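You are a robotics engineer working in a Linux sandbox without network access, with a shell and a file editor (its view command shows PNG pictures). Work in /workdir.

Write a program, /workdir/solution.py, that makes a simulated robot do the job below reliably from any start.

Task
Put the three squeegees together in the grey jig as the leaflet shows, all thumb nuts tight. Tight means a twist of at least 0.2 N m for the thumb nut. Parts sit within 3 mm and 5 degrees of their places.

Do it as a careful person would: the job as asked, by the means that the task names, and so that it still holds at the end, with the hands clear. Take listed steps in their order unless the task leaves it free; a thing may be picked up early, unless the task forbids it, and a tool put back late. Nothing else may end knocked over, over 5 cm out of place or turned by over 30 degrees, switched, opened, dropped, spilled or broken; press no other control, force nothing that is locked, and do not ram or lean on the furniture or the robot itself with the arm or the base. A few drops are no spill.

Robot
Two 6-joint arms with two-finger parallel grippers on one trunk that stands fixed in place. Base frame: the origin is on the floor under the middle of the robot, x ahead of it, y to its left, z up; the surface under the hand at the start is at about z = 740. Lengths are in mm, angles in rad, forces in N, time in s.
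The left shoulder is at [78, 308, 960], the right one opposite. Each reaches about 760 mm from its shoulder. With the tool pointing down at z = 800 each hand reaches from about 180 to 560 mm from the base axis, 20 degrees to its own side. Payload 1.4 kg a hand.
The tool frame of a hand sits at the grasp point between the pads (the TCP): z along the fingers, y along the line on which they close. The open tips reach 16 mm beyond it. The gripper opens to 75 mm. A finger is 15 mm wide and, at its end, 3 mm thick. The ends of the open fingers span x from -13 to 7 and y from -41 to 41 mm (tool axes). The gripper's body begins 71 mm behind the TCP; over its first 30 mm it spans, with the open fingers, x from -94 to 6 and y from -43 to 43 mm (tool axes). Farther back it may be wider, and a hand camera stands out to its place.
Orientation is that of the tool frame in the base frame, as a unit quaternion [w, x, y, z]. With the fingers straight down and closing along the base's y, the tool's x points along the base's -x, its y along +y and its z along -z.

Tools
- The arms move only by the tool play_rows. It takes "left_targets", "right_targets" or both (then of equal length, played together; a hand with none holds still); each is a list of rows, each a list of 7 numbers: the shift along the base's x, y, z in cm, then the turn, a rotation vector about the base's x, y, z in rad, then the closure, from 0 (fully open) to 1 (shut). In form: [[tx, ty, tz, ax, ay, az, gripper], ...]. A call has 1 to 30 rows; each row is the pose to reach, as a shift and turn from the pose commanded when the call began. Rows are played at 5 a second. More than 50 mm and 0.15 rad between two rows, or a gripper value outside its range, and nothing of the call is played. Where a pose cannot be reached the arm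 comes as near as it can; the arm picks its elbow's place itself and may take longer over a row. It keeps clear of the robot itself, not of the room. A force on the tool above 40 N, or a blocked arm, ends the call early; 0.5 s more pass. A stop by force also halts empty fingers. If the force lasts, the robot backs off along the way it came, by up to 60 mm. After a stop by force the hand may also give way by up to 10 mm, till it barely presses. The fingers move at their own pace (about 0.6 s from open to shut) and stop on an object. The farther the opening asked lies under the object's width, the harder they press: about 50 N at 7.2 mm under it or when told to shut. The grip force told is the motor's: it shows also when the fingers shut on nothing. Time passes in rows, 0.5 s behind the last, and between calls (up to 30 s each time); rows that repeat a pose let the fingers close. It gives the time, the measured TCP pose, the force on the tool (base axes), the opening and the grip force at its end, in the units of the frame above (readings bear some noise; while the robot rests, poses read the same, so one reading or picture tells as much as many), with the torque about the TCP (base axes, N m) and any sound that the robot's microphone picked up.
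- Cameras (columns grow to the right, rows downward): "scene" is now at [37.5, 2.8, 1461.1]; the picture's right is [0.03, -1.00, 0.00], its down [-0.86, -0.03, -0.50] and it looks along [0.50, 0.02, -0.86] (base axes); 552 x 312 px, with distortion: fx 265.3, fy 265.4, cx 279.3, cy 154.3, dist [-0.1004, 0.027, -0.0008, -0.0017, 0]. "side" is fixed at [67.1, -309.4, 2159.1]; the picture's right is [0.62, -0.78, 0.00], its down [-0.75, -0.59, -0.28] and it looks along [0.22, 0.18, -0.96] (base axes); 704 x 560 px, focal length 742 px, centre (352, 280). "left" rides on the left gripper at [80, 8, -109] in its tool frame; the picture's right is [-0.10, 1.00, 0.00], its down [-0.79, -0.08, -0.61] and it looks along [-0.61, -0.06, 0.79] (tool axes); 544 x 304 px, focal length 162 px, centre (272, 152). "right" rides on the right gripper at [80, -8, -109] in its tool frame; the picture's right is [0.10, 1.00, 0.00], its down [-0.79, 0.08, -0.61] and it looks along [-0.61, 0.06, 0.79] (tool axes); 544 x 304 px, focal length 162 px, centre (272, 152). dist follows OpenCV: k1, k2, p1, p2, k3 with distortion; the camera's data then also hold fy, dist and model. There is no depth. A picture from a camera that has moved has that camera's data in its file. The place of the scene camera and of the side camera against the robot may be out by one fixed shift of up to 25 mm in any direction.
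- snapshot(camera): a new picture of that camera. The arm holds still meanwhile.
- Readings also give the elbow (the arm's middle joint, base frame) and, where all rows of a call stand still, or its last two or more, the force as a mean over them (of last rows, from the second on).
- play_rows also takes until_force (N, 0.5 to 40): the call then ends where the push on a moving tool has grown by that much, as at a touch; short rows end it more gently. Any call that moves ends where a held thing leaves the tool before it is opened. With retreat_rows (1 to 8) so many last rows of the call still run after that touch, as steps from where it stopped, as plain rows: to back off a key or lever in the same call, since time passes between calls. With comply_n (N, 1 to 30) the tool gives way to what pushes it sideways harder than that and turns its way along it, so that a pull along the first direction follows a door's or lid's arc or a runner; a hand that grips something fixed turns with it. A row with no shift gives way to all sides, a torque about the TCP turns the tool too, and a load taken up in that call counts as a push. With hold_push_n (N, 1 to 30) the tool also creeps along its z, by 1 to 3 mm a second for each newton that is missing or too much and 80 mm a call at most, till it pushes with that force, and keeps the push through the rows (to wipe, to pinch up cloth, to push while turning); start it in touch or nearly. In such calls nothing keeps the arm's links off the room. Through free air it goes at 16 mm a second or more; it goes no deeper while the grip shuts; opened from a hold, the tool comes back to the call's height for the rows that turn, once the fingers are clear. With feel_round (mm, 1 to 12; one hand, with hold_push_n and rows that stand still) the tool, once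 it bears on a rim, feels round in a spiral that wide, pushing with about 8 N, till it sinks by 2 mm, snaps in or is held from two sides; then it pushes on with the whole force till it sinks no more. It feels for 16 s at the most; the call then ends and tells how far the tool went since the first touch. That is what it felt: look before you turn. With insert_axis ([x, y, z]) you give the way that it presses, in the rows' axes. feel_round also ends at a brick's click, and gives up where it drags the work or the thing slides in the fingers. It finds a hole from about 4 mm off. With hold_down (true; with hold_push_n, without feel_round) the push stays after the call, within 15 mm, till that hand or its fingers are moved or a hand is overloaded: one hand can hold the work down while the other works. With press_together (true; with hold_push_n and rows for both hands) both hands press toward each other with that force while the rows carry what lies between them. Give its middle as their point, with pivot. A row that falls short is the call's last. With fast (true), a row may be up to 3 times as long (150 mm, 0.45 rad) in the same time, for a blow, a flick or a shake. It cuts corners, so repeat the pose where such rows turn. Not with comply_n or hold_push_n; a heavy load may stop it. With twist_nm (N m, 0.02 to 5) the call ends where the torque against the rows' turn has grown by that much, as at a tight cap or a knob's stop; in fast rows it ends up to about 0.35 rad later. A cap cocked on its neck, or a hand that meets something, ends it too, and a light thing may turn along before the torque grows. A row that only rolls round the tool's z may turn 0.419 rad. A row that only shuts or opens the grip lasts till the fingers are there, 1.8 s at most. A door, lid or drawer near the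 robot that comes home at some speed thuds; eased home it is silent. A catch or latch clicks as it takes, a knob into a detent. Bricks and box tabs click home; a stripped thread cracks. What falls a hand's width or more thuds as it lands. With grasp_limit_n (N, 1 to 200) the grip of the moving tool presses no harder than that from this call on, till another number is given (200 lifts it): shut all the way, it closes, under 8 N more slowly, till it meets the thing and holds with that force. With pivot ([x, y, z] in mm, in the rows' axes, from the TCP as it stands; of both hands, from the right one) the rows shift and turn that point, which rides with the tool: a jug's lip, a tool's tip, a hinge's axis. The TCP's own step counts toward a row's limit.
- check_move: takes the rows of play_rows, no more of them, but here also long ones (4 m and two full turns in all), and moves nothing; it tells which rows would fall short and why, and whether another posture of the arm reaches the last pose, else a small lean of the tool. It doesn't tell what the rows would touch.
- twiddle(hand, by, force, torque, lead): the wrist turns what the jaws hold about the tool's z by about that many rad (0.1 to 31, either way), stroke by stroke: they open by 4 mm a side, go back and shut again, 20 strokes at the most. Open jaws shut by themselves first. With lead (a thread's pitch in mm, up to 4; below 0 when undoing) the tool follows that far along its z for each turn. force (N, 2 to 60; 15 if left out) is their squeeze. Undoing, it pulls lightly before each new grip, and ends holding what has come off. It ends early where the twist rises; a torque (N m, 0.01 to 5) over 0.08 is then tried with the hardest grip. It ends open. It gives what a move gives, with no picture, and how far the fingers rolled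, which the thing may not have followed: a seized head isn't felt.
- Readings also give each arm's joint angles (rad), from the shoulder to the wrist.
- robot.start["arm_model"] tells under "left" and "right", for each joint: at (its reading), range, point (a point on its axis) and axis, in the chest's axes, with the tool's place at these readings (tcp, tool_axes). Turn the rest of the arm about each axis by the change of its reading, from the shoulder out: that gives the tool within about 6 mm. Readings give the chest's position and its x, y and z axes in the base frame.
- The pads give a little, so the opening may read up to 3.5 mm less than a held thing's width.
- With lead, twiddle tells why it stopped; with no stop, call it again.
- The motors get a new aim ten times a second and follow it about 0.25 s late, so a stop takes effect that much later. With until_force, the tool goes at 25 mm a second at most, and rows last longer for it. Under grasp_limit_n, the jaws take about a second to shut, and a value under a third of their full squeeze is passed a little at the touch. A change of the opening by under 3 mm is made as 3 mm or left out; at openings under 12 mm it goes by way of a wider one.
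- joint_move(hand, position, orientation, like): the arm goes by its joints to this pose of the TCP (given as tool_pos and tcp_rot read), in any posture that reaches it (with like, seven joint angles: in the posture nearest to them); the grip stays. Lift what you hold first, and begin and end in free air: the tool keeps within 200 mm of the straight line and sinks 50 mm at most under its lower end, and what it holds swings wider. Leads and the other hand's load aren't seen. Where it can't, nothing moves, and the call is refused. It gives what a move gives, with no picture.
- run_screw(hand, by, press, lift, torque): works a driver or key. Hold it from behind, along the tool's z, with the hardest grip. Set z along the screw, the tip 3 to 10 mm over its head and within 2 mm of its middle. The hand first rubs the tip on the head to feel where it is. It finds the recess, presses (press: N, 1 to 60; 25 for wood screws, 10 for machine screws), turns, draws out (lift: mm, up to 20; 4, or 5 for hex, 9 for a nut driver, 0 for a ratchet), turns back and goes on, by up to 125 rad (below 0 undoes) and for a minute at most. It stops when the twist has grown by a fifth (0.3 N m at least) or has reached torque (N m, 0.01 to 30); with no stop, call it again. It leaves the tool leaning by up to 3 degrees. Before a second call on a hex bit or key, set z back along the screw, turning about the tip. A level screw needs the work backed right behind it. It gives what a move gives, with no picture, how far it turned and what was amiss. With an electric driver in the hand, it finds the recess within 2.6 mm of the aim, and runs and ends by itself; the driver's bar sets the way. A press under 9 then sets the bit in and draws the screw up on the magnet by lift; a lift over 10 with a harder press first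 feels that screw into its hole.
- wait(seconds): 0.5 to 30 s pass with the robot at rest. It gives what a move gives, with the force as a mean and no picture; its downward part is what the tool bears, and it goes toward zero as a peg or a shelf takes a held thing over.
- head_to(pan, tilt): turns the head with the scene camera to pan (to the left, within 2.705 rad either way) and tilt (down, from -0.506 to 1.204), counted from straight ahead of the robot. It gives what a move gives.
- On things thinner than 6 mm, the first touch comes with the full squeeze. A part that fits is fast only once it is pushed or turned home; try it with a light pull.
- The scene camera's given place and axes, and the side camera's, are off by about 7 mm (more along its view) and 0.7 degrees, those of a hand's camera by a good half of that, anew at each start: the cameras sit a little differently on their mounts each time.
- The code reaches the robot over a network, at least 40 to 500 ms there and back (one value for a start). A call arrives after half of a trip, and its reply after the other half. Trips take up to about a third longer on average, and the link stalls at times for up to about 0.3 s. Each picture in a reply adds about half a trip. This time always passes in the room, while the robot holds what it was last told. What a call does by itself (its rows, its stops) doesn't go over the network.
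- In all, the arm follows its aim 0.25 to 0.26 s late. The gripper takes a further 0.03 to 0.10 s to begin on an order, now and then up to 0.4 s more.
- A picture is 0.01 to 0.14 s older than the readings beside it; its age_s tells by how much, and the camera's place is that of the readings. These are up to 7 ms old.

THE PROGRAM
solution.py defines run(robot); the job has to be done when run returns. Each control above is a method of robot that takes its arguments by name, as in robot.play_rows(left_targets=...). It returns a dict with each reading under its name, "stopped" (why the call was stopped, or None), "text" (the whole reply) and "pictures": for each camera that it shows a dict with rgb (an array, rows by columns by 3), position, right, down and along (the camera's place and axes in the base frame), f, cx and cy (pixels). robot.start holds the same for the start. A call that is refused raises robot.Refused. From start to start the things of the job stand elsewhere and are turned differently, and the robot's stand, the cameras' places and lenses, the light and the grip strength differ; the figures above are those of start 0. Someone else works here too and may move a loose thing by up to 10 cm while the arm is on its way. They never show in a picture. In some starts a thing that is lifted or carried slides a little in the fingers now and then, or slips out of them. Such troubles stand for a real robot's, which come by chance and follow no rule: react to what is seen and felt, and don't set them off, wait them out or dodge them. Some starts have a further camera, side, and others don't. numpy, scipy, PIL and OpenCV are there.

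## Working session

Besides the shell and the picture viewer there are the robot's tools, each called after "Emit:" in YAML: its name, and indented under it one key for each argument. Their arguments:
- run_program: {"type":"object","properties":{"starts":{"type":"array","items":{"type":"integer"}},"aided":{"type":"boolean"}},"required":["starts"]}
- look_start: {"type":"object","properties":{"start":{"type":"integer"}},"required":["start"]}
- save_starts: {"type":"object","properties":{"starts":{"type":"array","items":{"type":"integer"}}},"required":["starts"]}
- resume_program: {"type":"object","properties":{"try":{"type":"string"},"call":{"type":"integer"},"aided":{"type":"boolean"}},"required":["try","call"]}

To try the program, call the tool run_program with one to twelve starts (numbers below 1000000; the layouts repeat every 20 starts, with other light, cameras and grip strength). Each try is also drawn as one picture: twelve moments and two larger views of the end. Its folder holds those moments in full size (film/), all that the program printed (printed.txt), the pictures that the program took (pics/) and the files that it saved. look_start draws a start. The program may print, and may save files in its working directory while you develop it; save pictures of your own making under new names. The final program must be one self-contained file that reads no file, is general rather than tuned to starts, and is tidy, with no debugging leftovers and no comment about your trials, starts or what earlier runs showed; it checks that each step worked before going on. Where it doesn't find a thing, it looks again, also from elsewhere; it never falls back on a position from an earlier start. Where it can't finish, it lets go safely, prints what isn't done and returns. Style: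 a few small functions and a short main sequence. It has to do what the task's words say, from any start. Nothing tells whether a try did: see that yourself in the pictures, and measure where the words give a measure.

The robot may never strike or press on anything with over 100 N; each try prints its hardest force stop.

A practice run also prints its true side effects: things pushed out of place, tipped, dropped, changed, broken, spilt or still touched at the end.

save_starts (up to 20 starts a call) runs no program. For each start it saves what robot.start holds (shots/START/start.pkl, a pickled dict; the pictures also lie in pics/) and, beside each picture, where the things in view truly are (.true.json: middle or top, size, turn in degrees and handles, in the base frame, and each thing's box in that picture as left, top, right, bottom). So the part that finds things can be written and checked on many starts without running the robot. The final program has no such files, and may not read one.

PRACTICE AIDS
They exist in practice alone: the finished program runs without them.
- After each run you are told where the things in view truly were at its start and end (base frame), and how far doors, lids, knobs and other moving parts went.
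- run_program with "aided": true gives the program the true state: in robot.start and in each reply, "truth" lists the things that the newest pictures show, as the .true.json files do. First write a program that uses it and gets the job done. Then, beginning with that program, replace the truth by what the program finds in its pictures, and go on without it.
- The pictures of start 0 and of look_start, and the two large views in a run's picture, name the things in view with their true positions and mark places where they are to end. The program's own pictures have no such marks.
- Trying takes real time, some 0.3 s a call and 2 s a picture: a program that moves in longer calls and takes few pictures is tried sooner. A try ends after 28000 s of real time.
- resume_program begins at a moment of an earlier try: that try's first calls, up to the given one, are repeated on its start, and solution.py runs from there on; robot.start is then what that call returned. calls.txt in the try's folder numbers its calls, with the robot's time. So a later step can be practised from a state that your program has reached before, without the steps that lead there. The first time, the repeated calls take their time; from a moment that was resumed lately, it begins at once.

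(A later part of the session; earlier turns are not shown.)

```bash
cd /workdir && sed -n 1,420p solution.py
```

```text
"""Puts three squeegees together in the jig: handles, rubbers, clamp bars, thumb nuts. Lengths in mm, angles in rad."""
from contextlib import suppress
from copy import copy
from dataclasses import dataclass, replace
from itertools import product

import cv2
import numpy as np
from numpy.linalg import inv, norm
from scipy.optimize import least_squares
from scipy.spatial.transform import Rotation

DEG = np.pi / 180
UP = np.array([0, 0, 1.])
TABLE, MAT = 740, 749                       # heights in the room
TIP = 16                                    # the fingertips reach so far beyond the TCP


class Trouble(Exception):
    """A step did not work."""


# ---------------------------------------------------------------- rigid poses

def rigid(shift=(0, 0, 0), turn=(0, 0, 0)):
    shift, turn = (np.array(part, float) for part in np.broadcast_arrays(shift, turn))
    pose = np.zeros(shift.shape[:-1] + (4, 4))
    pose[..., :3, :3] = Rotation.from_rotvec(turn.reshape(-1, 3)).as_matrix().reshape(pose[..., :3, :3].shape)
    pose[..., :3, 3], pose[..., 3, 3] = shift, 1
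    return pose


def at(x=0, y=0, z=0, yaw=0):
    return rigid(np.stack(np.broadcast_arrays(x, y, z), -1), np.multiply.outer(yaw, UP))


def raised(pose, height):
    return at(z=height) @ pose


def from_six(numbers):
    return rigid(numbers[..., :3], numbers[..., 3:])


def six(pose):
    """A pose as its shift and its rotation vector."""
    turn = Rotation.from_matrix(pose[..., :3, :3].reshape(-1, 3, 3)).as_rotvec()
    return np.concatenate([pose[..., :3, 3], turn.reshape(pose.shape[:-2] + (3,))], -1)


def apply(pose, points):
    shift = pose[:3, 3] if pose.ndim == 2 else pose[..., None, :3, 3]
    return np.asarray(points) @ np.swapaxes(pose[..., :3, :3], -1, -2) + shift


def heading(vector):
    return np.arctan2(vector[..., 1], vector[..., 0])


def yaw_of(pose):
    return heading(pose[..., 0])


def tilt_of(pose):
    return np.arccos(np.clip(pose[..., 2, 2], -1, 1))


def unit(vector):
    return vector / (norm(vector, axis=-1, keepdims=True) + 1e-9)


def grid(*axes):
    return np.stack(np.meshgrid(*axes, indexing='ij'), -1).reshape(-1, len(axes))


DOWN = rigid(turn=(0, np.pi, 0))
NUDGES = np.vstack([np.zeros(6), np.eye(6) * 1e-4])


# ---------------------------------------------------------------- shapes

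class Shape:
    """Points on a thing's edges, and its convex solids. An edge point is a place, a direction and the normals of
    the two faces that meet there; faint ones only show where they are part of the outline."""

    def __init__(self):
        self.edges, self.faint, self.solids = np.zeros((0, 4, 3)), np.zeros(0, bool), []

    def mark(self, rows, faint=False):
        self.edges = np.concatenate([self.edges, np.reshape(rows, (-1, 4, 3))])
        self.faint = np.concatenate([self.faint, np.broadcast_to(faint, len(rows))])
        return self

    def line(self, a, b, face1, face2, gap=2.5, faint=False):
        a, b = np.array(a, float), np.array(b, float)
        places = np.linspace(a, b, min(int(norm(b - a) / gap), 24) + 2)[1:-1]
        return self.mark([[place, unit(b - a), face1, face2] for place in places], faint)

    def prism(self, profile, x0, x1, gap=2.5, faint=False):
        """A counter-clockwise (y, z) profile drawn out along x."""
        profile = np.array(profile, float)
        ahead = np.roll(profile, -1, 0)
        normals = unit(np.cross(np.c_[np.zeros(len(profile)), ahead - profile], [1, 0, 0]))
        for k, (a, b) in enumerate(zip(profile, ahead)):
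            self.line([x0, *a], [x1, *a], normals[k - 1], normals[k], gap, faint)
            self.line([x0, *a], [x0, *b], normals[k], [-1, 0, 0], gap, faint)
            self.line([x1, *a], [x1, *b], normals[k], [1, 0, 0], gap, faint)
        sides = np.c_[normals, -(normals[:, 1:] * profile).sum(1)]
        self.solids.append(np.r_[sides, [[-1, 0, 0, x0], [1, 0, 0, -x1]]])
        return self

    def slab(self, half_x, half_y, height, gap=2.5):
        return self.prism([(-half_y, 0), (half_y, 0), (half_y, height), (-half_y, height)], -half_x, half_x, gap)

    def circle(self, centre, radius, count=16):
        return self.mark([[centre + radius * out, np.cross(UP, out), UP, -out] for out in spokes(count)])

    def lathe(self, profile, count):
        """A convex (radius, z) profile, from below, turned about z."""
        profile = np.array([(0, profile[0][1]), *profile, (0, profile[-1][1])], float)
        slopes, planes = unit(np.diff(profile, axis=0)), []
        for out in spokes(count):
            side, axes = np.cross(UP, out), np.array([out, UP])
            corners, faces = profile @ axes, slopes[:, ::-1] * [1, -1] @ axes
            planes += [[*face, -face @ corner] for face, corner in zip(faces, corners)]
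            self.mark([[corner, side, *pair] for corner, *pair in zip(corners[1:], faces, faces[1:])], True)
            for a, b, face in zip(corners[1:], corners[2:-1], faces[1:]):
                self.line(a, b, face - side * np.pi / count, face + side * np.pi / count, 1.8, True)
        self.solids.append(np.array(planes))
        return self

    def add(self, other, pose=np.eye(4)):
        self.solids = self.solids + [planes @ inv(pose) for planes in other.solids]
        moved = other.edges @ pose[:3, :3].T
        moved[:, 0] += pose[:3, 3]
        return self.mark(moved, other.faint)

    def points(self, pose):
        return apply(pose, self.edges[:, 0])

    def hides(self, eye, points):
        hidden = np.zeros(len(points), bool)
        for planes in self.solids:
            start, slope = planes @ [*eye, 1] + .15, (points - eye) @ planes[:, :3].T + 1e-9
            cut = -start / slope
            hidden |= np.where(slope < 0, cut, 0).max(1) < np.where(slope > 0, cut, 1).min(1)
        return hidden


def spokes(count):
    return at(yaw=np.arange(count) * 2 * np.pi / count)[:, :3, 0]


# In the frames of the jig and its parts, x runs along the squeegees, y to their backs and z up from the underside.
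LENGTHS, SLOT_Y, STUD_X, STUD_Y, STUD_TOP = (100, 150, 200), (-90, 5, 100), (30, 50, 70), -15, 34
PLATE, SLOT_HALF = 16, 28.5


def jig_shape():
    jig = Shape().slab(129.2, 149.35, PLATE, 5)
    top = jig.edges[:, 0, 2] == PLATE
    jig.edges, jig.faint = jig.edges[top], jig.faint[top]
    wall = Shape().prism([(0, 0), (8, 0), (8, 8), (2, 8), (0, 6.3)], -28, 0, 2.6, True)
    for length, y in zip(LENGTHS, SLOT_Y):
        for quarter in range(4):
            along, across = (length / 2 + .5, SLOT_HALF)[::1 - 2 * (quarter % 2)]
            for end in (along + 8, 20 - along):
                jig.add(wall, at(0, y, PLATE, quarter * np.pi / 2) @ at(end, across))
    return jig


def handle_shape(size):
    half, ridge = LENGTHS[size] / 2, [(28, 0), (28, 15), (23, 20), (-2, 20)]
    handle = Shape().prism([(-28, 0), *ridge, (-2, 8), (-28, 8)], -half, half)
    handle.solids = Shape().slab(half, 28, 8).prism([(-2, 0), *ridge], -half, half).solids
    stud = Shape().lathe([(3, 8), (3, STUD_TOP - .6), (2.4, STUD_TOP)], 16)
    return handle.add(stud, at(-STUD_X[size], STUD_Y)).add(stud, at(STUD_X[size], STUD_Y))


def strip_shape(size, width, thickness, hole_y):
    strip = Shape().slab(LENGTHS[size] / 2, width / 2, thickness)
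    for x in (-STUD_X[size], STUD_X[size]):
        strip.circle((x, hole_y, thickness), 3.3)
    return strip


def nut_shape():
    """A little smaller than it is, as its colour shows it."""
    return Shape().lathe([(7.4, .5), (7.4, 6.5)], 24).lathe([(12, 6.5), (12, 14.7), (11, 15.7)], 40).circle(UP * 16, 2.3)


FINGER_BACK = [(5.74, 3, 14), (5.95, 4.52, 5), (5.24, 7.2, -8), (6.55, 11.18, -22), (6.13, 17.69, -36)]
FINGER_PAD = [(-5.24, 0, 15), (-18.3, 0, 0), (-30.96, 0, -20)]


def finger_shape(opening):
    fingers = Shape()
    for side in (-1, 1):
        for chain in (FINGER_BACK, FINGER_PAD, [(5, 0, 16.8), (5, 3, 16.8)], [(4.5, 0, 15.35), (-5.5, 0, 15.35)]):
            points = (np.array(chain) + [0, opening / 2, 0]) * [1, side, 1]
                fingers.line(a, b, [1, 0, -1], [-1, 0, 1], 2)
    return fingers


# ---------------------------------------------------------------- pictures

def sample(image, spots):
    if not spots.size:
        return np.zeros(spots.shape[:-1] + image.shape[2:])
    return cv2.remap(image, spots.astype(np.float32), None, cv2.INTER_LINEAR)


class View:
    """A picture with its camera's pose in the room, and the colour in which that camera shows the jig's grey."""

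    def __init__(self, picture, pose=None, grey=None):
        self.data, self.rgb, self.grey = picture, picture['rgb'].astype(np.float32), grey
        self.light = cv2.GaussianBlur((self.rgb / 255) ** 2.2, (0, 0), .6)
        self.free = np.ones(self.rgb.shape[:2], np.float32)
        axes = np.transpose([picture['right'], picture['down'], picture['along']])
        self.pose = rigid(picture['position'], Rotation.from_matrix(axes).as_rotvec()) if pose is None else pose

    def pixels(self, points):
        """Where points of the room lie in the picture."""
        data, local = self.data, (points - self.pose[:3, 3]) @ self.pose[:3, :3]
        x, y = (local[..., k] / np.maximum(local[..., 2], 1) for k in (0, 1))
        if 'dist' in data:
            k1, k2, p1, p2, k3 = data['dist']
            r = np.minimum(x * x + y * y, 3)
            gain = 1 + k1 * r + k2 * r ** 2 + k3 * r ** 3
            x, y = x * gain + 2 * p1 * x * y + p2 * (r + 2 * x * x), y * gain + p1 * (r + 2 * y * y) + 2 * p2 * x * y
        return np.stack([data['f'] * x + data['cx'] - .5, data.get('fy', data['f']) * y + data['cy'] - .5], -1)

    def cover(self, points):
        """Leave out the part of the picture that these points span."""
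        hull = cv2.convexHull(np.round(self.pixels(points)).astype(np.int32))
        cv2.fillConvexPoly(self.free, hull, 0)
        cv2.polylines(self.free, [hull], True, 0, 5)

    def outline(self, shape, pose):
        """The shape's edge points that show at this pose, with their pixels and their normals in the picture."""
        points, along, face1, face2 = shape.edges.transpose(1, 0, 2)
        eye, spots = apply(inv(pose), self.pose[:3, 3]), self.pixels(apply(pose, points))
        front1, front2 = (((eye - points) * face).sum(1) > 0 for face in (face1, face2))
        clear = sample(self.free, spots[None])[0] > .99
        shown = np.flatnonzero(np.where(shape.faint, front1 ^ front2, front1 | front2) & clear)
        shown = shown[~shape.hides(eye, points[shown])]
        tangent = unit(self.pixels(apply(pose, points[shown] + .1 * along[shown])) - spots[shown])
        return points[shown], spots[shown], tangent[:, ::-1] * [1, -1]

    def edges_near(self, spots, normals, reach):
        """The strongest edge within reach of each spot, along its normal: its pixel and a weight."""
        steps = np.arange(-reach - 1, reach + 1.01, .5)
        line = spots[:, None] + normals[:, None] * steps[:, None]
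        colour = sum(sample(self.light, line + k * normals[:, None, ::-1] * [1, -1]) for k in (-1, 0, 1)) / 3
        slope = norm(colour[:, 2:] - colour[:, :-2], axis=2)
        contrast = 116 * slope[:, 1:-1] / (colour[:, 2:-2].mean(2) + .01) ** .55
        before, here, after, steps = slope[:, :-2], slope[:, 1:-1], slope[:, 2:], steps[2:-2]
        score = np.where((here >= before) & (here > after), contrast, 0) * np.exp(-.5 * (steps / reach) ** 2)
        best = np.arange(len(spots)), score.argmax(1)
        fine = np.clip((before - after)[best] / np.minimum((before - 2 * here + after)[best], -1e-6) / 4, -.5, .5)
        weight = np.clip((contrast[best] - 4) / 20, 0, 1) * (score[best] > 0)
        return spots + normals * (steps[best[1]] + fine)[:, None], weight


@dataclass
class Fit:
    pose: np.ndarray
    information: np.ndarray
    points: np.ndarray                      # the shape's edge points that show, and whether the picture has an edge there
    met: np.ndarray

    @property
    def share(self):
        return self.met.sum() / max(len(self.met), 1)


def fit(view, shape, guess, spread, reach):
    """Lay the shape on the picture's edges, from a guess that may be off by the spread and by reach pixels."""
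    change, prior = np.zeros(6), np.diag(np.array(spread, float) ** -2)
    for reach in np.geomspace(reach, 1.5, 6):
        points, spots, normals = view.outline(shape, guess @ from_six(change))
        if len(points) < 12:
            return Fit(guess, prior, points, np.zeros(len(points), bool))
        edges, weight = view.edges_near(spots, normals, reach)
        for _ in range(3):
            miss = ((view.pixels(apply(guess @ from_six(change + NUDGES), points)) - edges) * normals).sum(-1)
            slope, trust = (miss[1:] - miss[0]) * 1e4, 4 * weight / (1 + (4 * miss[0] / reach) ** 2)
            information = (slope * trust) @ slope.T + prior
            change -= np.linalg.solve(information, (slope * trust) @ miss[0] + prior @ change)
    return Fit(guess @ from_six(change), information, points, (abs(miss[0]) < .7) & (weight > .2))


def best_fit(view, shape, guesses, spread, reach):
    return max((fit(view, shape, guess, spread, reach) for guess in guesses), key=lambda found: found.share)


def likeliest(view, shape, poses, count):
    """Of many similar poses, a few distinct ones at which the shape lies best on the picture's edges."""
    points, _, normals = view.outline(shape, poses[len(poses) // 2])
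    some = slice(None, None, len(points) // 120 + 1)
    soft, spots = cv2.GaussianBlur(np.log(view.rgb + 12), (0, 0), 1.3), view.pixels(apply(poses, points[some]))
    slopes = [sample(cv2.Sobel(soft, -1, 1 - k, k) * view.free[..., None], spots) for k in (0, 1)]
    scores = np.minimum(abs(slopes[0] * normals[some, :1] + slopes[1] * normals[some, 1:]).max(2), .7).sum(1)
    for _ in range(count):
        best = scores.argmax()
        yield poses[best]
        scores[norm(spots - spots[best], axis=2).sum(1) < 4 * spots.shape[1]] = 0


NEARBY = rigid(grid(np.arange(-21, 22, 3), np.arange(-21, 22, 3), (-7, 0, 7)))


def locate(view, shape, guess, spread, shifts=NEARBY, enough=.6):
    """The shape's fit at the guess or, if the picture doesn't bear that out well enough, at one of the shifts."""
    found = fit(view, shape, guess, spread, 5)
    if found.share < enough:
        found = best_fit(view, shape, [found.pose, *likeliest(view, shape, guess @ shifts, 3)], spread, 4)
    return found


# ---------------------------------------------------------------- arms

# An arm's errors: of its base (6), its joints (6) and its camera (6), and the shift that stretching adds (3).
ERROR_SPREAD = np.r_[25, 25, 6, .015, .015, .01, .015, .015, .02, [.06] * 3, 2.3, 2.3, 4.7, [.006] * 3, 10, 10, 3]

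# A hand with its wrist, its camera and that one's view, as balls.
HAND = np.array([(x, side * y, z) for side in (-1, 1) for x, y, z in (
    (-7, 10, 0), (-18, 25, -33), (-9, 29, -55), (-79, 28, -60),
    (-70, 35, -130), (-44, 0, -240), (85, 4, -122), (38, 0, -70))])
BALL_RADIUS, COLUMN_RADIUS = 30, 56
BEAM = 160, 431, 856                        # the front, half width and top of the beam that bears the arms


def stretch(angles):
    """0 while the elbow is well bent, growing to about 1 as it straightens and the readings stray."""
    return np.maximum(0, .96 - angles[..., 2]) / .4


class Arm:
    """One arm. Its poses are true ones: the readings are corrected by the errors that its camera has shown."""

    def __init__(self, robot, side):
        self.robot, self.side, self.name, self.reply, self.closure = robot, side, f'{side} arm', robot.start, 0.
        model, chest = robot.start['arm_model'][side], np.array(robot.start['chest position'])
        self.used = [k for k, (low, high) in enumerate(model['range']) if low < high]
        self.zero, self.range, points, axes = (
            np.array(model[key])[self.used] for key in ('at', 'range', 'point', 'axis'))
        self.points, self.axes = points + chest, unit(axes)
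        self.range[2, 0] = .4                                   # keep the elbow bent
        self.rest = rigid(model['tcp'] + chest, Rotation.from_matrix(np.transpose(model['tool_axes'])).as_rotvec())
        self.mount = inv(self.rest) @ View(robot.start['pictures'][side]).pose
        self.errors, self.grey, self.wall, self.aim = np.zeros(len(ERROR_SPREAD)), None, np.inf, self.angles()

    @property
    def base(self):
        return self.points[0, :2] + self.errors[:2]

    def read(self, name):
        return np.array(self.reply[f'{self.side}_{name}'], float)

    def chain(self, angles):
        """The tool's pose as the motors reckon it."""
        turns = rigid(turn=self.axes * (angles - self.zero)[..., None])
        turns[..., :3, 3] = self.points - (turns[..., :3, :3] @ self.points[..., None])[..., 0]
        pose = self.rest
        for k in range(5, -1, -1):
            pose = turns[..., k, :, :] @ pose
        return pose

    def angles(self):
        """The joint angles, refined by the finer reading of the tool's place."""
        angles = self.read('joint angles')[self.used]
        places = self.chain(angles + NUDGES)[:, :3, 3]
        return angles + np.linalg.pinv((places[1:] - places[0]).T * 1e4) @ (self.read('tool_pos') - places[0])

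    def tool(self, angles=None, errors=None):
        angles, errors = self.angles() if angles is None else angles, self.errors if errors is None else errors
        shoulder = rigid(self.points[1])
        pose = shoulder @ from_six(errors[:6]) @ inv(shoulder) @ self.chain(angles + errors[6:12])
        pose[..., :3, 3] += stretch(angles)[..., None] * errors[18:]
        return pose

    def lens(self, errors=None):
        """The camera's pose in the tool's frame."""
        return self.mount @ from_six((self.errors if errors is None else errors)[12:18])

    def clearance(self, angles):
        """How far the hand keeps from the beam, from the arm's own column and from the wall on its left."""
        balls = apply(self.chain(angles), HAND)
        beam = norm(np.maximum(abs(balls) - BEAM, 0), axis=-1)
        column = norm((balls - self.points[0])[..., :2], axis=-1) - COLUMN_RADIUS
        wall = self.wall - apply(self.tool(angles), HAND)[..., 1]
        return np.min([beam, column, wall], (0, -1)) - BALL_RADIUS

    def solve(self, goals):
        """Joint angles that bring the tool to the goals, and by how much each is missed or lacks clearance."""
        outward = heading((goals @ [-44, 0, -240, 1])[..., :2] - self.base)
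        roll = (yaw_of(goals) - outward) % (2 * np.pi) - np.pi
        sense = self.axes[0, 2]
        angles = np.stack(np.broadcast_arrays(sense * outward, .6, 1.4, 1., 1.57, -sense * roll), -1)
        for _ in range(12):
            miss = six(inv(goals)[..., None, :, :] @ self.tool(angles[..., None, :] + NUDGES)) * np.repeat([1, 200], 3)
            slope, miss = (miss[..., 1:, :] - miss[..., :1, :]) * 1e4, miss[..., 0, :]
            change = np.linalg.solve(slope @ np.swapaxes(slope, -1, -2) + np.eye(6), slope @ miss[..., None])[..., 0]
            change /= np.maximum(1, abs(change).max(-1, keepdims=True) / .5)
            angles = np.clip(angles - change, self.range[:, 0] + .03, self.range[:, 1] - .03)
        return angles, np.maximum(norm(miss, axis=-1), -self.clearance(angles))

    def reaches(self, goals):
        return self.solve(goals)[1] < .05

    def effort(self, tools):
        """How awkward these poses of the tool are: infinite if near the end of the arm's reach."""
        angles, miss = self.solve(np.array([tools, at(*(10 * unit(tools[:, :2, 3] - self.base)).T, 50) @ tools]))
        awkward = stretch(angles[0]) ** 2 + (tilt_of(tools @ DOWN) / .6) ** 2 + (angles[0, :, 5] / 2.3) ** 4
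        return np.where(miss.max(0) < .05, awkward, np.inf)

    def within_reach(self, goal):
```

```bash
cd /workdir && sed -n 420,900p solution.py
```

```text
    def within_reach(self, goal):
        """The goal, moved towards the arm's base or away from it as far as it takes, with room for wide open fingers."""
        goals = rigid(np.outer(sorted(range(-80, 240, 8), key=abs), [*unit(self.base - goal[:2, 3]), 0])) @ goal
        angles, miss = self.solve(goals)
        return goals[((miss < .05) & (self.clearance(angles) > 18)).argmax()]

    def go(self, *goals, opening=None, pace=35, rest=0, follow=.2, **limits):
        """Move through the goals, evenly in the joints, by up to pace mm a row. Tells whether a limit stopped it."""
        if opening is not None:
            self.closure = float(np.clip(1 - opening / 75, 0, 1))
        path = [self.aim]
        for angles, miss in zip(*self.solve(np.array(goals))) if goals else ():
            if miss > 8:
                raise Trouble(f"a place is out of the {self.side} arm's reach")
            trial = self.chain(np.linspace(path[-1], angles, 9))
            moves = six(inv(trial[:-1]) @ trial[1:]) * 8
            turns = *norm(moves[:, 3:], axis=1), *abs(angles - path[-1])
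            rows = max(norm(moves[:, :3], axis=1).max() / pace, max(turns) / .14)
            path += list(np.linspace(path[-1], angles, int(rows) + 2)[1:])
        poses = self.chain(np.array(path + path[-1:] * (rest if goals else max(rest, 1))))
        for first in range(0, len(poses) - 1, 20):
            start, ahead = poses[first], poses[first + 1:first + 21]
            shifts, turns = ahead[:, :3, 3] - start[:3, 3], six(ahead @ inv(start))[:, 3:]
            rows = np.c_[shifts / 10, turns, np.full(len(ahead), self.closure)]
            self.reply = self.robot.play_rows(**{f'{self.side}_targets': rows.tolist()}, **limits)
            if self.reply['stopped']:
                break
        # The aim is lost at a stop; otherwise the readings only keep it from drifting.
        self.aim = path[-1] + (self.angles() - path[-1]) * (1 if self.reply['stopped'] else follow)
        if self.reply['stopped'] and not limits:
            raise Trouble(self.reply['stopped'])
        return bool(self.reply['stopped'])

    def settle(self, goal):
        """Go to the goal, and make up for what the joints' friction leaves missing."""
        for _ in range(3):
            self.go(goal, follow=.5)
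            if norm((self.tool() - goal)[:3, 3]) < 1.3:
                break

    def travel(self, goal, height=832, **how):
        """Up, across at a safe height and down to the goal. What the fingers hold stays level."""
        way = self.tool(np.linspace(self.angles(), self.solve(goal)[0], 7))
        way[:, 2, 3] = np.maximum(way[:, 2, 3], height)
        upright = at(*way[:, :3, 3].T, heading(way[:, :3, 1])) @ at(yaw=-np.pi / 2) @ DOWN
        leans = six(inv(upright) @ way)
        way = np.array([self.within_reach(pose) for pose in upright @ from_six(np.linspace(leans[0], leans[-1], 7))])
        self.go(*way[self.reaches(way)], goal, **how)

    def park(self):
        aside = at(260, self.base[1] + 145 * np.sign(self.base[1]), 960) @ DOWN
        if norm(self.tool() - aside) > 50:
            self.travel(aside)

    def look(self):
        """A picture from the hand's camera, with the gripper itself left out."""
        tool, half = self.tool(), self.read('grip_width') / 2
        view = View(self.robot.snapshot(camera=self.side)['pictures'][self.side], tool @ self.lens(), self.grey)
        tip = np.array(FINGER_BACK[:3] + FINGER_PAD + [(6, 0, 17), (6, 3, 17)])
        root = np.array(FINGER_BACK[2:] + FINGER_PAD[2:] + [(6, 0, -8), (6, 27, -54), (6, 24, -71), (-60, 0, -71)])
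        for side in (-1, 1):
            for points in (tip, root):
                view.cover(apply(tool, (points + [0, half, 0]) * [1, side, 1]))
        view.cover(apply(tool, grid((6, -94), (-48, 48), (-60, -100))))
        return view


# ---------------------------------------------------------------- finding things

CELL = 2                                    # mm in a map of the table
JIG = jig_shape()
LOOSE = (30, 30, 30, .2, .2, .2)            # the spread of a pose that is hardly known


def table_map(view, image, middle, span):
    """The image as from above, on a level through the middle: the places and their values."""
    xs, ys = (np.arange(-half, half + 1, CELL) for half in span)
    places = grid(xs, ys, [0]).reshape(len(xs), len(ys), 3) + middle
    return places, sample(image, view.pixels(places))


def match(places, values, pattern, yaws, count=1):
    """The poses at which a map's values suit a pattern best, each with its score. The pattern lists weights, each
    with the (x, y, half x, half y) boxes over whose mean it counts."""
    size = int(max(np.hypot(abs(x) + dx, abs(y) + dy) for _, boxes in pattern for x, y, dx, dy in boxes) / CELL) + 1
    steps = np.arange(-size, size + 1) * CELL
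    points, stencil = grid(steps, steps)[:, None], np.zeros((len(steps), len(steps)))
    for weight, boxes in pattern:
        boxes = np.array(boxes)
        inside = np.clip((boxes[:, 2:] - abs(points - boxes[:, :2])) / CELL + .5, 0, 1).prod(2).max(1)
        stencil += weight * inside.reshape(stencil.shape) / inside.sum()
    turns = (cv2.getRotationMatrix2D((size, size), yaw / DEG, 1) for yaw in yaws)
    stencils = (cv2.warpAffine(stencil, turn, stencil.shape) for turn in turns)
    scores = np.array([cv2.filter2D(values, -1, stencil, borderType=cv2.BORDER_CONSTANT) for stencil in stencils])
    turn, score = scores.argmax(0), scores.max(0)
    for _ in range(count):
        cell = np.unravel_index(score.argmax(), score.shape)
        yield at(*places[cell], yaws[turn[cell]]), score[cell]
        score[norm(places - places[cell], axis=2) < 22] = -np.inf


def spot_jig(view, shape):
    """The jig's rough pose, from the pattern of its dark brackets."""
    places, grey = table_map(view, np.log(view.rgb.mean(2) + 10), (450, 0, TABLE + PLATE + 4), (330, 400))
    dark = np.minimum(cv2.morphologyEx(grey, cv2.MORPH_BLACKHAT, np.ones((11, 11))), .5)
    corners = [(u, v, length / 2, y) for length, y in zip(LENGTHS, SLOT_Y) for u in (-1, 1) for v in (-1, 1)]
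    walls = [(u * (half - 5), y + v * 32.5, 14, 4) for u, v, half, y in corners]
    walls += [(u * (half + 4.5), y + v * 22.5, 4, 14) for u, v, half, y in corners]
    pose, _ = next(match(places, dark, [(1, walls), (-1, [(0, 0, 125, 145)])], np.arange(0, 360, 3) * DEG))
    return fit(view, shape, pose @ at(z=-PLATE - 4), (20, 20, .01, .001, .001, .1), 2.5)


def plate_colour(view, jig):
    spots = view.pixels(apply(jig, grid(np.arange(-120, 121, 10), np.arange(-140, 141, 10), [PLATE])))[None]
    return np.median(sample(view.rgb, spots)[sample(view.free, spots) > .99], 0)


# ---------------------------------------------------------------- calibration

# Places to see the jig from: the arm's turn past it (degrees), reach, height, lean and its turn inwards (degrees).
CALIBRATION = ((0, 300, 950, 0, 0), (-20, 330, 880, 0, 0), (18, 330, 880, 0, 0), (5, 280, 840, 15, 0),
               (20, 400, 850, 15, -90), (15, 480, 850, 10, 0), (8, 420, 830, 0, 0), (0, 510, 840, 25, 0),
               (-12, 400, 830, 20, 90), (-15, 510, 840, 0, 0), (-28, 560, 850, 20, 0), (-40, 460, 880, 0, 0),
               (-32, 400, 870, 15, 90), (-35, 300, 860, 10, 90), (-5, 360, 830, 10, 180))


def leaning(place, yaw, lean, towards):
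    """A pose of the tool: fingers down and turned by yaw, with their tips leaning towards a heading."""
    return rigid(place, lean * np.array([np.sin(towards), -np.cos(towards), 0])) @ at(yaw=yaw) @ DOWN


def jig_guesses(view, jig):
    """Poses at which the jig would lie on the picture's edges if the camera were turned some other way."""
    turns = grid(np.linspace(-13, 13, 35), np.linspace(-13, 13, 35), np.linspace(-6, 6, 9)) * DEG
    return likeliest(view, JIG, view.pose @ rigid(turn=turns) @ inv(view.pose) @ jig, 4)


def whitening(found, scatter):
    """What a miss of the found pose is multiplied by to count in standard deviations."""
    return np.linalg.cholesky(inv(inv(found.information) + np.diag(np.square(scatter)))).T


def calibrate(arm, jig):
    """Learn the arm's errors from views of the jig and of its own fingers. Tells whether all of them agree."""
    inward, sightings, pictures, fingers = -np.sign(arm.base[1]) * DEG, [], [], []
    arm.errors = np.zeros(len(ERROR_SPREAD))

    def misses(errors):
        angles, seen, scale = map(np.array, zip(*sightings))
        of_jig = scale @ six(inv(arm.tool(angles, errors) @ arm.lens(errors) @ seen) @ jig)[..., None]
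        of_fingers = [scale @ six(inv(arm.lens(errors) @ seen)) for seen, scale in fingers]
        return np.concatenate([errors / ERROR_SPREAD, of_jig.ravel(), *of_fingers])

    def adjust():
        result = least_squares(misses, arm.errors, x_scale=ERROR_SPREAD, loss='soft_l1', f_scale=2)
        arm.errors = result.x
        return np.sqrt(np.mean(result.fun ** 2))

    for number, (turn, reach, height, lean, towards) in enumerate(CALIBRATION):
        outward = heading(jig[:2, 3] - arm.base) + inward * turn
        place = at(*arm.base, height, outward) @ at(reach)
        roll = np.clip(heading(apply(inv(place), jig[:3, 3])), -1.7, 1.7)
        arm.go(arm.within_reach(leaning(place[:3, 3], outward + roll, lean * DEG, outward + inward * towards)), opening=75)
        view = arm.look()
        pictures.append(view.rgb)
        found = best_fit(view, JIG, jig_guesses(view, jig) if len(sightings) < 4 else [jig], LOOSE, 8)
        if found.share > .7:
            arm.grey = arm.grey if sightings else plate_colour(view, found.pose)
            scatter = [.8 + 3 * stretch(arm.angles())] * 3 + [.0025] * 3
            sightings.append((arm.angles(), inv(view.pose) @ found.pose, whitening(found, scatter)))
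            if adjust() > 4:
                return False
        elif number - len(sightings) > 2:
            return False
    own = View({**view.data, 'rgb': np.mean(pictures, 0)}, arm.mount)
    found = best_fit(own, finger_shape(arm.read('grip_width')), rigid(grid((-3, 3), (-3, 3), (-5, 5))),
                     (3, 3, 4, .004, .004, .004), 6)
    fingers.append((inv(arm.mount) @ found.pose, whitening(found, [.2, .2, .3] + [.003] * 3)))
    return adjust() < 2.5


# ---------------------------------------------------------------- the parts

SIZES = ('short', 'medium', 'long')
LEANS = np.arange(-35, 36, 5) * DEG
ALL_ROUND = np.arange(0, 360, 20) * DEG


def grips(place, depth, yaws=(0, np.pi), leans=LEANS):
    """Poses of the tool with its fingertips so far past a place, leaning about the line on which they close."""
    yaw, lean = grid(yaws, leans).T
    return at(*place, yaw) @ DOWN @ rigid(turn=np.outer(lean, [0, -1, 0])) @ at(2, 0, depth - TIP)


def tipped(yaws, tilts):
    yaw, tilt = grid(yaws, tilts).T
    return at(yaw=yaw) @ rigid(turn=np.outer(tilt, [0, 1, 0]))


class Thing:
    """Something that the fingers go to. They line up so far above it, by pictures in which it may stray so much and
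    such a share of its edges has to show."""

    hover, stray, least_share = 22, (10, 10, 6, .02, .02, .1), .45

    def __init__(self, name, shape):
        self.name, self.shape = name, shape

    def filtered(self, view):
        return view

    def levelled(self, view, pose, earlier):
        return pose


class Part(Thing):
    """A part of one of the squeegees. Of each kind, colour and tolerance hold log(red / green), log(blue / green) and
    log(green) against the jig's grey; the fingers take its width at the neck, and reach depth past that; twins are the
    turns at which it looks the same. Of its heights above the seat, rim is where it rests if it misses the way in, it
    is in from entered on, it is lowered to release, and after that it seems to be no higher than slack."""

    hover, stray, view_rolls, twins = 15, (8, 8, 4, .01, .01, .3), (0,), at(yaw=[0])
    hold_spread = (3, .5, 1.5, .01, .04, .008)
    slides = from_six(grid(np.arange(-24, 25, 1.5), [0], (-6, -3, 0, 3), [0], np.arange(-12, 13, 2) * DEG, [0]))
    nearby = at(*grid(np.arange(-24, 25, 3), np.arange(-24, 25, 2), (-8, 0, 8, 16, 24), np.arange(-6, 7, 2) * DEG).T)

    def __init__(self, slot, name, shape, size, seat):
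        super().__init__(f'{SIZES[slot]} {name}', shape)
        self.slot, self.size, self.seat = slot, np.array(size), at(0, SLOT_Y[slot], PLATE) @ at(*seat)

    def grips(self):
        """At its middle or, short of the studs, to either side of it."""
        aside = max(STUD_X[self.slot] - 32, 0)
        return np.concatenate([grips(np.add(self.neck, (x, 0, 0)), self.depth) for x in {-aside, 0, aside}])

    def measure(self, views, rough):
        """Its pose near the rough one, or None unless both its ends show, which tells it from a longer or shorter part."""
        view, = views
        guesses = [pose for yaw in (0, np.pi) for pose in likeliest(view, self.shape, rough @ at(yaw=yaw) @ self.nearby, 3)]
        found = fit(view, self.shape, best_fit(view, self.shape, guesses, self.spread, 5).pose, self.spread, 3)
        ends = (found.met[side * found.points[:, 0] > self.size[0] / 2 - 25] for side in (-1, 1))
        if found.share > .5 and all(met.sum() > .48 * len(met) for met in ends):
            return found.pose if tilt_of(found.pose) > 3 * DEG else at(*found.pose[:3, 3], yaw_of(found.pose))

    def fit_held(self, view, guess):
        return locate(view, self.shape, guess, self.hold_spread, self.slides, .8)


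class Handle(Part):
    colour, tolerance, spread = (.25, -.39, -.3), (.08, .09, .7), (20, 20, 8, .06, .08, .3)
    neck, depth, width = (0, 13, 16.5), 6.5, 30
    rim, entered, release, slack = 8, 4, 0, 3.5

    def __init__(self, slot):
        super().__init__(slot, 'handle', handle_shape(slot), (LENGTHS[slot], 56, 20), (0, 0, 0))

    def grips(self):
        """Only those at which the fingers' slanting edge stays clear of the studs."""
        options = super().grips()
        x, _, z = apply(inv(options), [(side * STUD_X[self.slot], STUD_Y, STUD_TOP) for side in (-1, 1)]).T
        return options[((x > 0) | (x < .63 * z - 22.5)).all(0)]


class Strip(Part):
    spread, neck, depth = (20, 20, 8, .02, .04, .3), (0, 0, 3), 4

    def is_missing(self, view, seat):
        """The parts below have much the same edges, so this goes by the rubber's colour, which the bar has to hide."""
        spots = view.pixels(apply(seat, grid(np.linspace(-.45, .45, 19), (-.3, 0, .3), [1]) * self.size))[None]
        rubber = sample(likeness(view, Rubber.colours[self.slot], (*Rubber.tolerance[:2], 2)), spots) > .3
        return (rubber[sample(view.free, spots) > .99].mean() > .35) != isinstance(self, Rubber)


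class Rubber(Strip):
    colours, tolerance, width = ((-.42, .4, -.3), (-.6, -.43, 0), (.39, -.76, -.1)), (.17, .23, .5), 42
    rim, entered, release, slack = 26, 20.5, 13.5, 8

    def __init__(self, slot):
        super().__init__(slot, 'rubber', strip_shape(slot, 42, 7, 9), (LENGTHS[slot], 42, 7), (0, STUD_Y - 9, 8))
        self.colour = self.colours[slot]


class Bar(Strip):
    colour, tolerance, twins, width = (0, 0, .25), (.1, .1, .17), at(yaw=[0, np.pi]), 22
    rim, entered, release, slack = 19, 14, 6.5, 8

    def __init__(self, slot):
        super().__init__(slot, 'bar', strip_shape(slot, 22, 5, 0), (LENGTHS[slot], 22, 5), (0, STUD_Y, 15))


class Nut(Part):
    colour, tolerance, twins = (.24, -.9, -.4), (.13, .2, .75), at(yaw=ALL_ROUND)
    neck, depth, width = (0, 0, 11), 7, 26
    rim, entered, release, slack = 14, 10.5, 4, 9.5
    stray, least_share, view_rolls = (8, 8, 4, .01, .01, .01), .35, (-55 * DEG, 55 * DEG)
    hold_spread = (3, .5, .01, .001, .001, .001)
    turns = np.r_[[np.eye(4)], tipped(np.arange(0, 360, 10) * DEG, np.arange(10, 181, 10) * DEG)]

    def __init__(self, slot, side):
        name = f"squeegee's {'left' if side < 0 else 'right'} nut"
        super().__init__(slot, name, nut_shape(), (24, 24, 16), (side * STUD_X[slot], STUD_Y, 20))

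    def grips(self):
        return grips(self.neck, self.depth, [0])

    def measure(self, views, rough):
        """It may lie in any way, so it is tried at all turns, and placed where the rays from the views meet."""
        middle = [*spot(views[0], self, rough[:3, 3], (30, 30), 1), rough][0][:3, 3] + 8 * UP
        for turns in (self.turns[::37], self.turns):
            scores, rays = map(np.array, zip(*(sight_nut(view, middle, turns) for view in views)))
            scores[:, 0] += 5.5                                 # in doubt it is upright
            best = scores.sum(0).argmax()
            across = np.eye(3) - rays[:, best, None] * rays[:, best, :, None]
            middle = np.linalg.solve(across.sum(0), sum(plane @ view.pose[:3, 3] for plane, view in zip(across, views)))
        if scores[:, best].min() > 70:
            return rigid(middle) @ turns[best] @ at(z=-8)

    def filtered(self, view):
        """Its glints would pass for edges, so it is found by the outline of its colour."""
        plain = copy(view)
        plain.light = np.dstack([.2 + .3 * cv2.GaussianBlur(brass(view, .35), (0, 0), .6)] * 2)
        plain.rgb = 255 * plain.light
        return plain

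    def levelled(self, view, pose, earlier):
        """One picture tells little of its distance, so it is moved along the ray towards its earlier height."""
        ray = unit((pose - view.pose)[:3, 3])
        return rigid(ray * ray[2] * (earlier - pose)[2, 3]) @ pose

    def fit_held(self, view, guess):
        """In the shade of the fingers, the rim of its top is what shows best. The true rim has brass and a hole in it."""
        top, colour = Shape().circle((-1.1, 0, 16), 11.5, 48), brass(view, .35)

        def merit(found):
            spots = view.pixels(apply(found.pose, np.multiply.outer((1.8, 6), RING) + 16 * UP))
            hole, face = np.log(sample(view.rgb[..., 0], spots) + 8)
            darkness = np.clip(np.percentile(face, 15) - np.median(hole), 0, .2)
            return found.share + sample(colour, spots)[1].mean() + 2 * darkness

        guesses = guess @ at(sorted(range(-12, 13, 2), key=abs))
        return max((fit(view, top, pose, self.hold_spread, 2) for pose in guesses), key=merit)


# In the leaflet's order. Within a step, a part comes after those that lie where it may have to be shoved.
PARTS = [kind(slot) for kind in (Handle, Rubber) for slot in range(3)] + [Bar(slot) for slot in (2, 1, 0)]
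PARTS += [Nut(slot, side) for slot in range(3) for side in (-1, 1)]
RING = spokes(24)


def likeness(view, colour, tolerance):
    """For each pixel, from 0 to 1, how like the colour it is."""
    red, green, blue = cv2.split(np.log((cv2.GaussianBlur(view.rgb, (0, 0), .6) + 8) / (view.grey + 8)))
    miss = (np.dstack([red - green, np.maximum(blue - green, -.9), np.minimum(green, .25)]) - colour) / tolerance
    return np.exp(-.5 * np.square(miss).sum(2)).astype(np.float32)


def brass(view, enough):
    """For each pixel, from 0 to 1, how like a nut's colour it is, in light or shade."""
    return np.minimum(likeness(view, Nut.colour, (*Nut.tolerance[:2], 2)) / enough, 1)


def nut_stencil(turn):
    """The outline and the hole of a nut that is turned so, seen along z, in cells of half a millimetre."""
    hub, head, hole = [(7.5, -8), (7.5, -1.5)], [(12.3, -3), (12.3, 7), (11.3, 8)], [(3, 8 * np.sign(turn[2, 2]))]
    layers = np.zeros((2, 65, 65), np.uint8)
    for layer, rings in ((0, hub), (0, head), (1, hole)):
        points = np.concatenate([radius * RING + UP * z for radius, z in rings]) @ turn.T
        cv2.fillConvexPoly(layers[layer], cv2.convexHull(np.int32(512 + 32 * points[:, 1::-1])), 255, cv2.LINE_AA, 4)
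    return np.dstack(layers / np.float32(255))


def sight_nut(view, middle, turns):
    """For each turn of a nut near the middle: how well it suits the picture at best, and on which ray it is then."""
    back, steps = unit(view.pose[:3, 3] - middle), np.linspace(-32, 32, 129)
    side = unit(np.cross(back, view.pose[:3, 1]))
    axes = np.array([side, np.cross(back, side), back])
    spots = view.pixels(middle + grid(steps, steps, [0]).reshape(129, 129, 3) @ axes)
    body = cv2.morphologyEx(sample(brass(view, .45) * view.free, spots), cv2.MORPH_CLOSE, np.ones((11, 11)))
    dark = cv2.morphologyEx(np.log(sample(view.rgb[..., 0], spots) + 10), cv2.MORPH_BLACKHAT, np.ones((15, 15)))
    layers = np.float32(np.dstack([body - .5, 6 * (np.minimum(dark, .7) - .25) * body]) / 4)
    stencils = (nut_stencil(axes @ turn[:3, :3]) for turn in turns)
    scores, cells = zip(*(cv2.minMaxLoc(cv2.matchTemplate(layers, stencil, cv2.TM_CCORR))[1::2] for stencil in stencils))
    return scores, unit(middle + (np.array(cells)[:, ::-1] / 2 - 16) @ axes[:2] - view.pose[:3, 3])


def spot(view, part, middle, span, count):
    """The likeliest rough poses of the part within span of the middle."""
    x, y, z = part.size / 2
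    places, values = table_map(view, likeness(view, part.colour, part.tolerance) * view.free, middle + UP * z, span)
    values = cv2.morphologyEx(np.minimum(1.4 * values, 1), cv2.MORPH_CLOSE, np.ones((5, 5)))
    pattern = [(.5, [(0, 0, x, y)]), (.5, [(end * (x - 7), 0, 5, y) for end in (-1, 1)]),
               (-.5, [(end * (x + 8), 0, 6, y) for end in (-1, 1)]),
               (-.5, [(0, side * (y + 7), x, 5) for side in (-1, 1)])]
    matches = match(places, values, pattern, np.arange(0, 180 if x > y else 1, 3) * DEG, count)
    return [pose @ at(z=-z) for pose, score in matches if score > .25]


def free_places(view, part, yaw):
    """Poses on the two mats at which the part would have the most room."""
    mat = np.float32(likeness(view, (-.05, -.09, -.38), (.04, .06, .35)) > .2)
    room = mat - 8 * np.float32(likeness(view, Nut.colour, Nut.tolerance) > .3)
    pattern = [(1, [(0, 0, *np.maximum(part.size[:2] / 2 + 10, 42))])]
    maps = (table_map(view, room, (425, y, MAT), (160, 240)) for y in (330, -330))
    poses, scores = map(np.array, zip(*(found for pair in maps for found in match(*pair, pattern, [yaw], 16))))
    return poses[scores > scores.max() - .04]


# ---------------------------------------------------------------- the bench

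# Points of the gripper that come near things when it leans: on its fingers, its body and its camera.
GRIPPER = np.r_[grid((6, -42), (-38, 38), [-36]), grid((6, -44, -94), (-43, 0, 43), [-71]),
                grid((60, 115), (-25, 25), [-85])]
HEADROOM = PLATE + np.where(GRIPPER[:, 0] < -90, 56, 42)        # how high they have to stay over the squeegees
LIKENESS = [(0, 0, 0, .1), (2, 2, 2, .05)]  # how fast two grips cease to be alike: by their places, and by their axes too


@dataclass
class Plan:
    arm: Arm
    source: np.ndarray                      # the part's pose where it lies
    grip: np.ndarray                        # the tool's pose on the part
    goal: np.ndarray                        # the part's pose where it is to go
    width: float                            # what will lie between the fingers
    effort: float


class Bench:
    """The robot, the jig and the parts that are in it so far."""

    def __init__(self, robot):
        self.robot, self.arms = robot, [Arm(robot, 'left'), Arm(robot, 'right')]
        self.jig, self.home, self.grey, self.fitted, self.tried, self.carried = None, None, None, [], [], {}

    def work(self, *more):
        """The shape of the jig with the parts in it."""
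        shape = Shape().add(JIG)
        for part in {*self.fitted, *more}:
            shape.add(part.shape, part.seat)
        return shape

    def use(self, arm):
        """The arm, with the other one out of its way."""
        self.arms[arm is self.arms[0]].park()
        return arm

    def overview(self, pan=0):
        """A picture from the head, with the arms out of the way."""
        for arm in self.arms:
            arm.park()
        self.robot.head_to(pan=pan, tilt=1)
        return View(self.robot.snapshot(camera='scene')['pictures']['scene'], grey=self.grey)

    def find_jig(self):
        for pan in (0, .3, -.3):
            view = self.overview(pan)
            found = spot_jig(view, self.work())
            if found.share > .3:
                self.jig, self.grey = found.pose, plate_colour(view, found.pose) if self.grey is None else self.grey
                return self.jig
        raise Trouble('the jig is not to be seen')

    def nearer_arm(self, pose):
        return min(self.arms, key=lambda arm: norm(pose[:2, 3] - arm.base))

    def view_from_above(self, arm, pose, height, roll=0):
        """A picture from the hand, with the fingers so high over a thing."""
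        offset = pose[:2, 3] - arm.base
        lean = np.interp(norm(offset), (140, 300, 650), (-.35, .15, .5))
        tool = leaning(pose[:3, 3] + UP * (height + TIP), heading(offset) + roll, lean, heading(offset))
        arm.travel(arm.within_reach(tool), opening=75)
        return arm.look()

    def searches(self):
        """Pictures of the table: from the head, then from the hands."""
        for pan in (0, .55, -.55):
            yield self.overview(pan)
        for arm in self.arms:
            for x, y in ((300, .3), (450, .8), (450, 1.4), (280, 1.3)):
                yield self.view_from_above(arm, at(x, y * arm.base[1], MAT), 170)
            arm.park()
```

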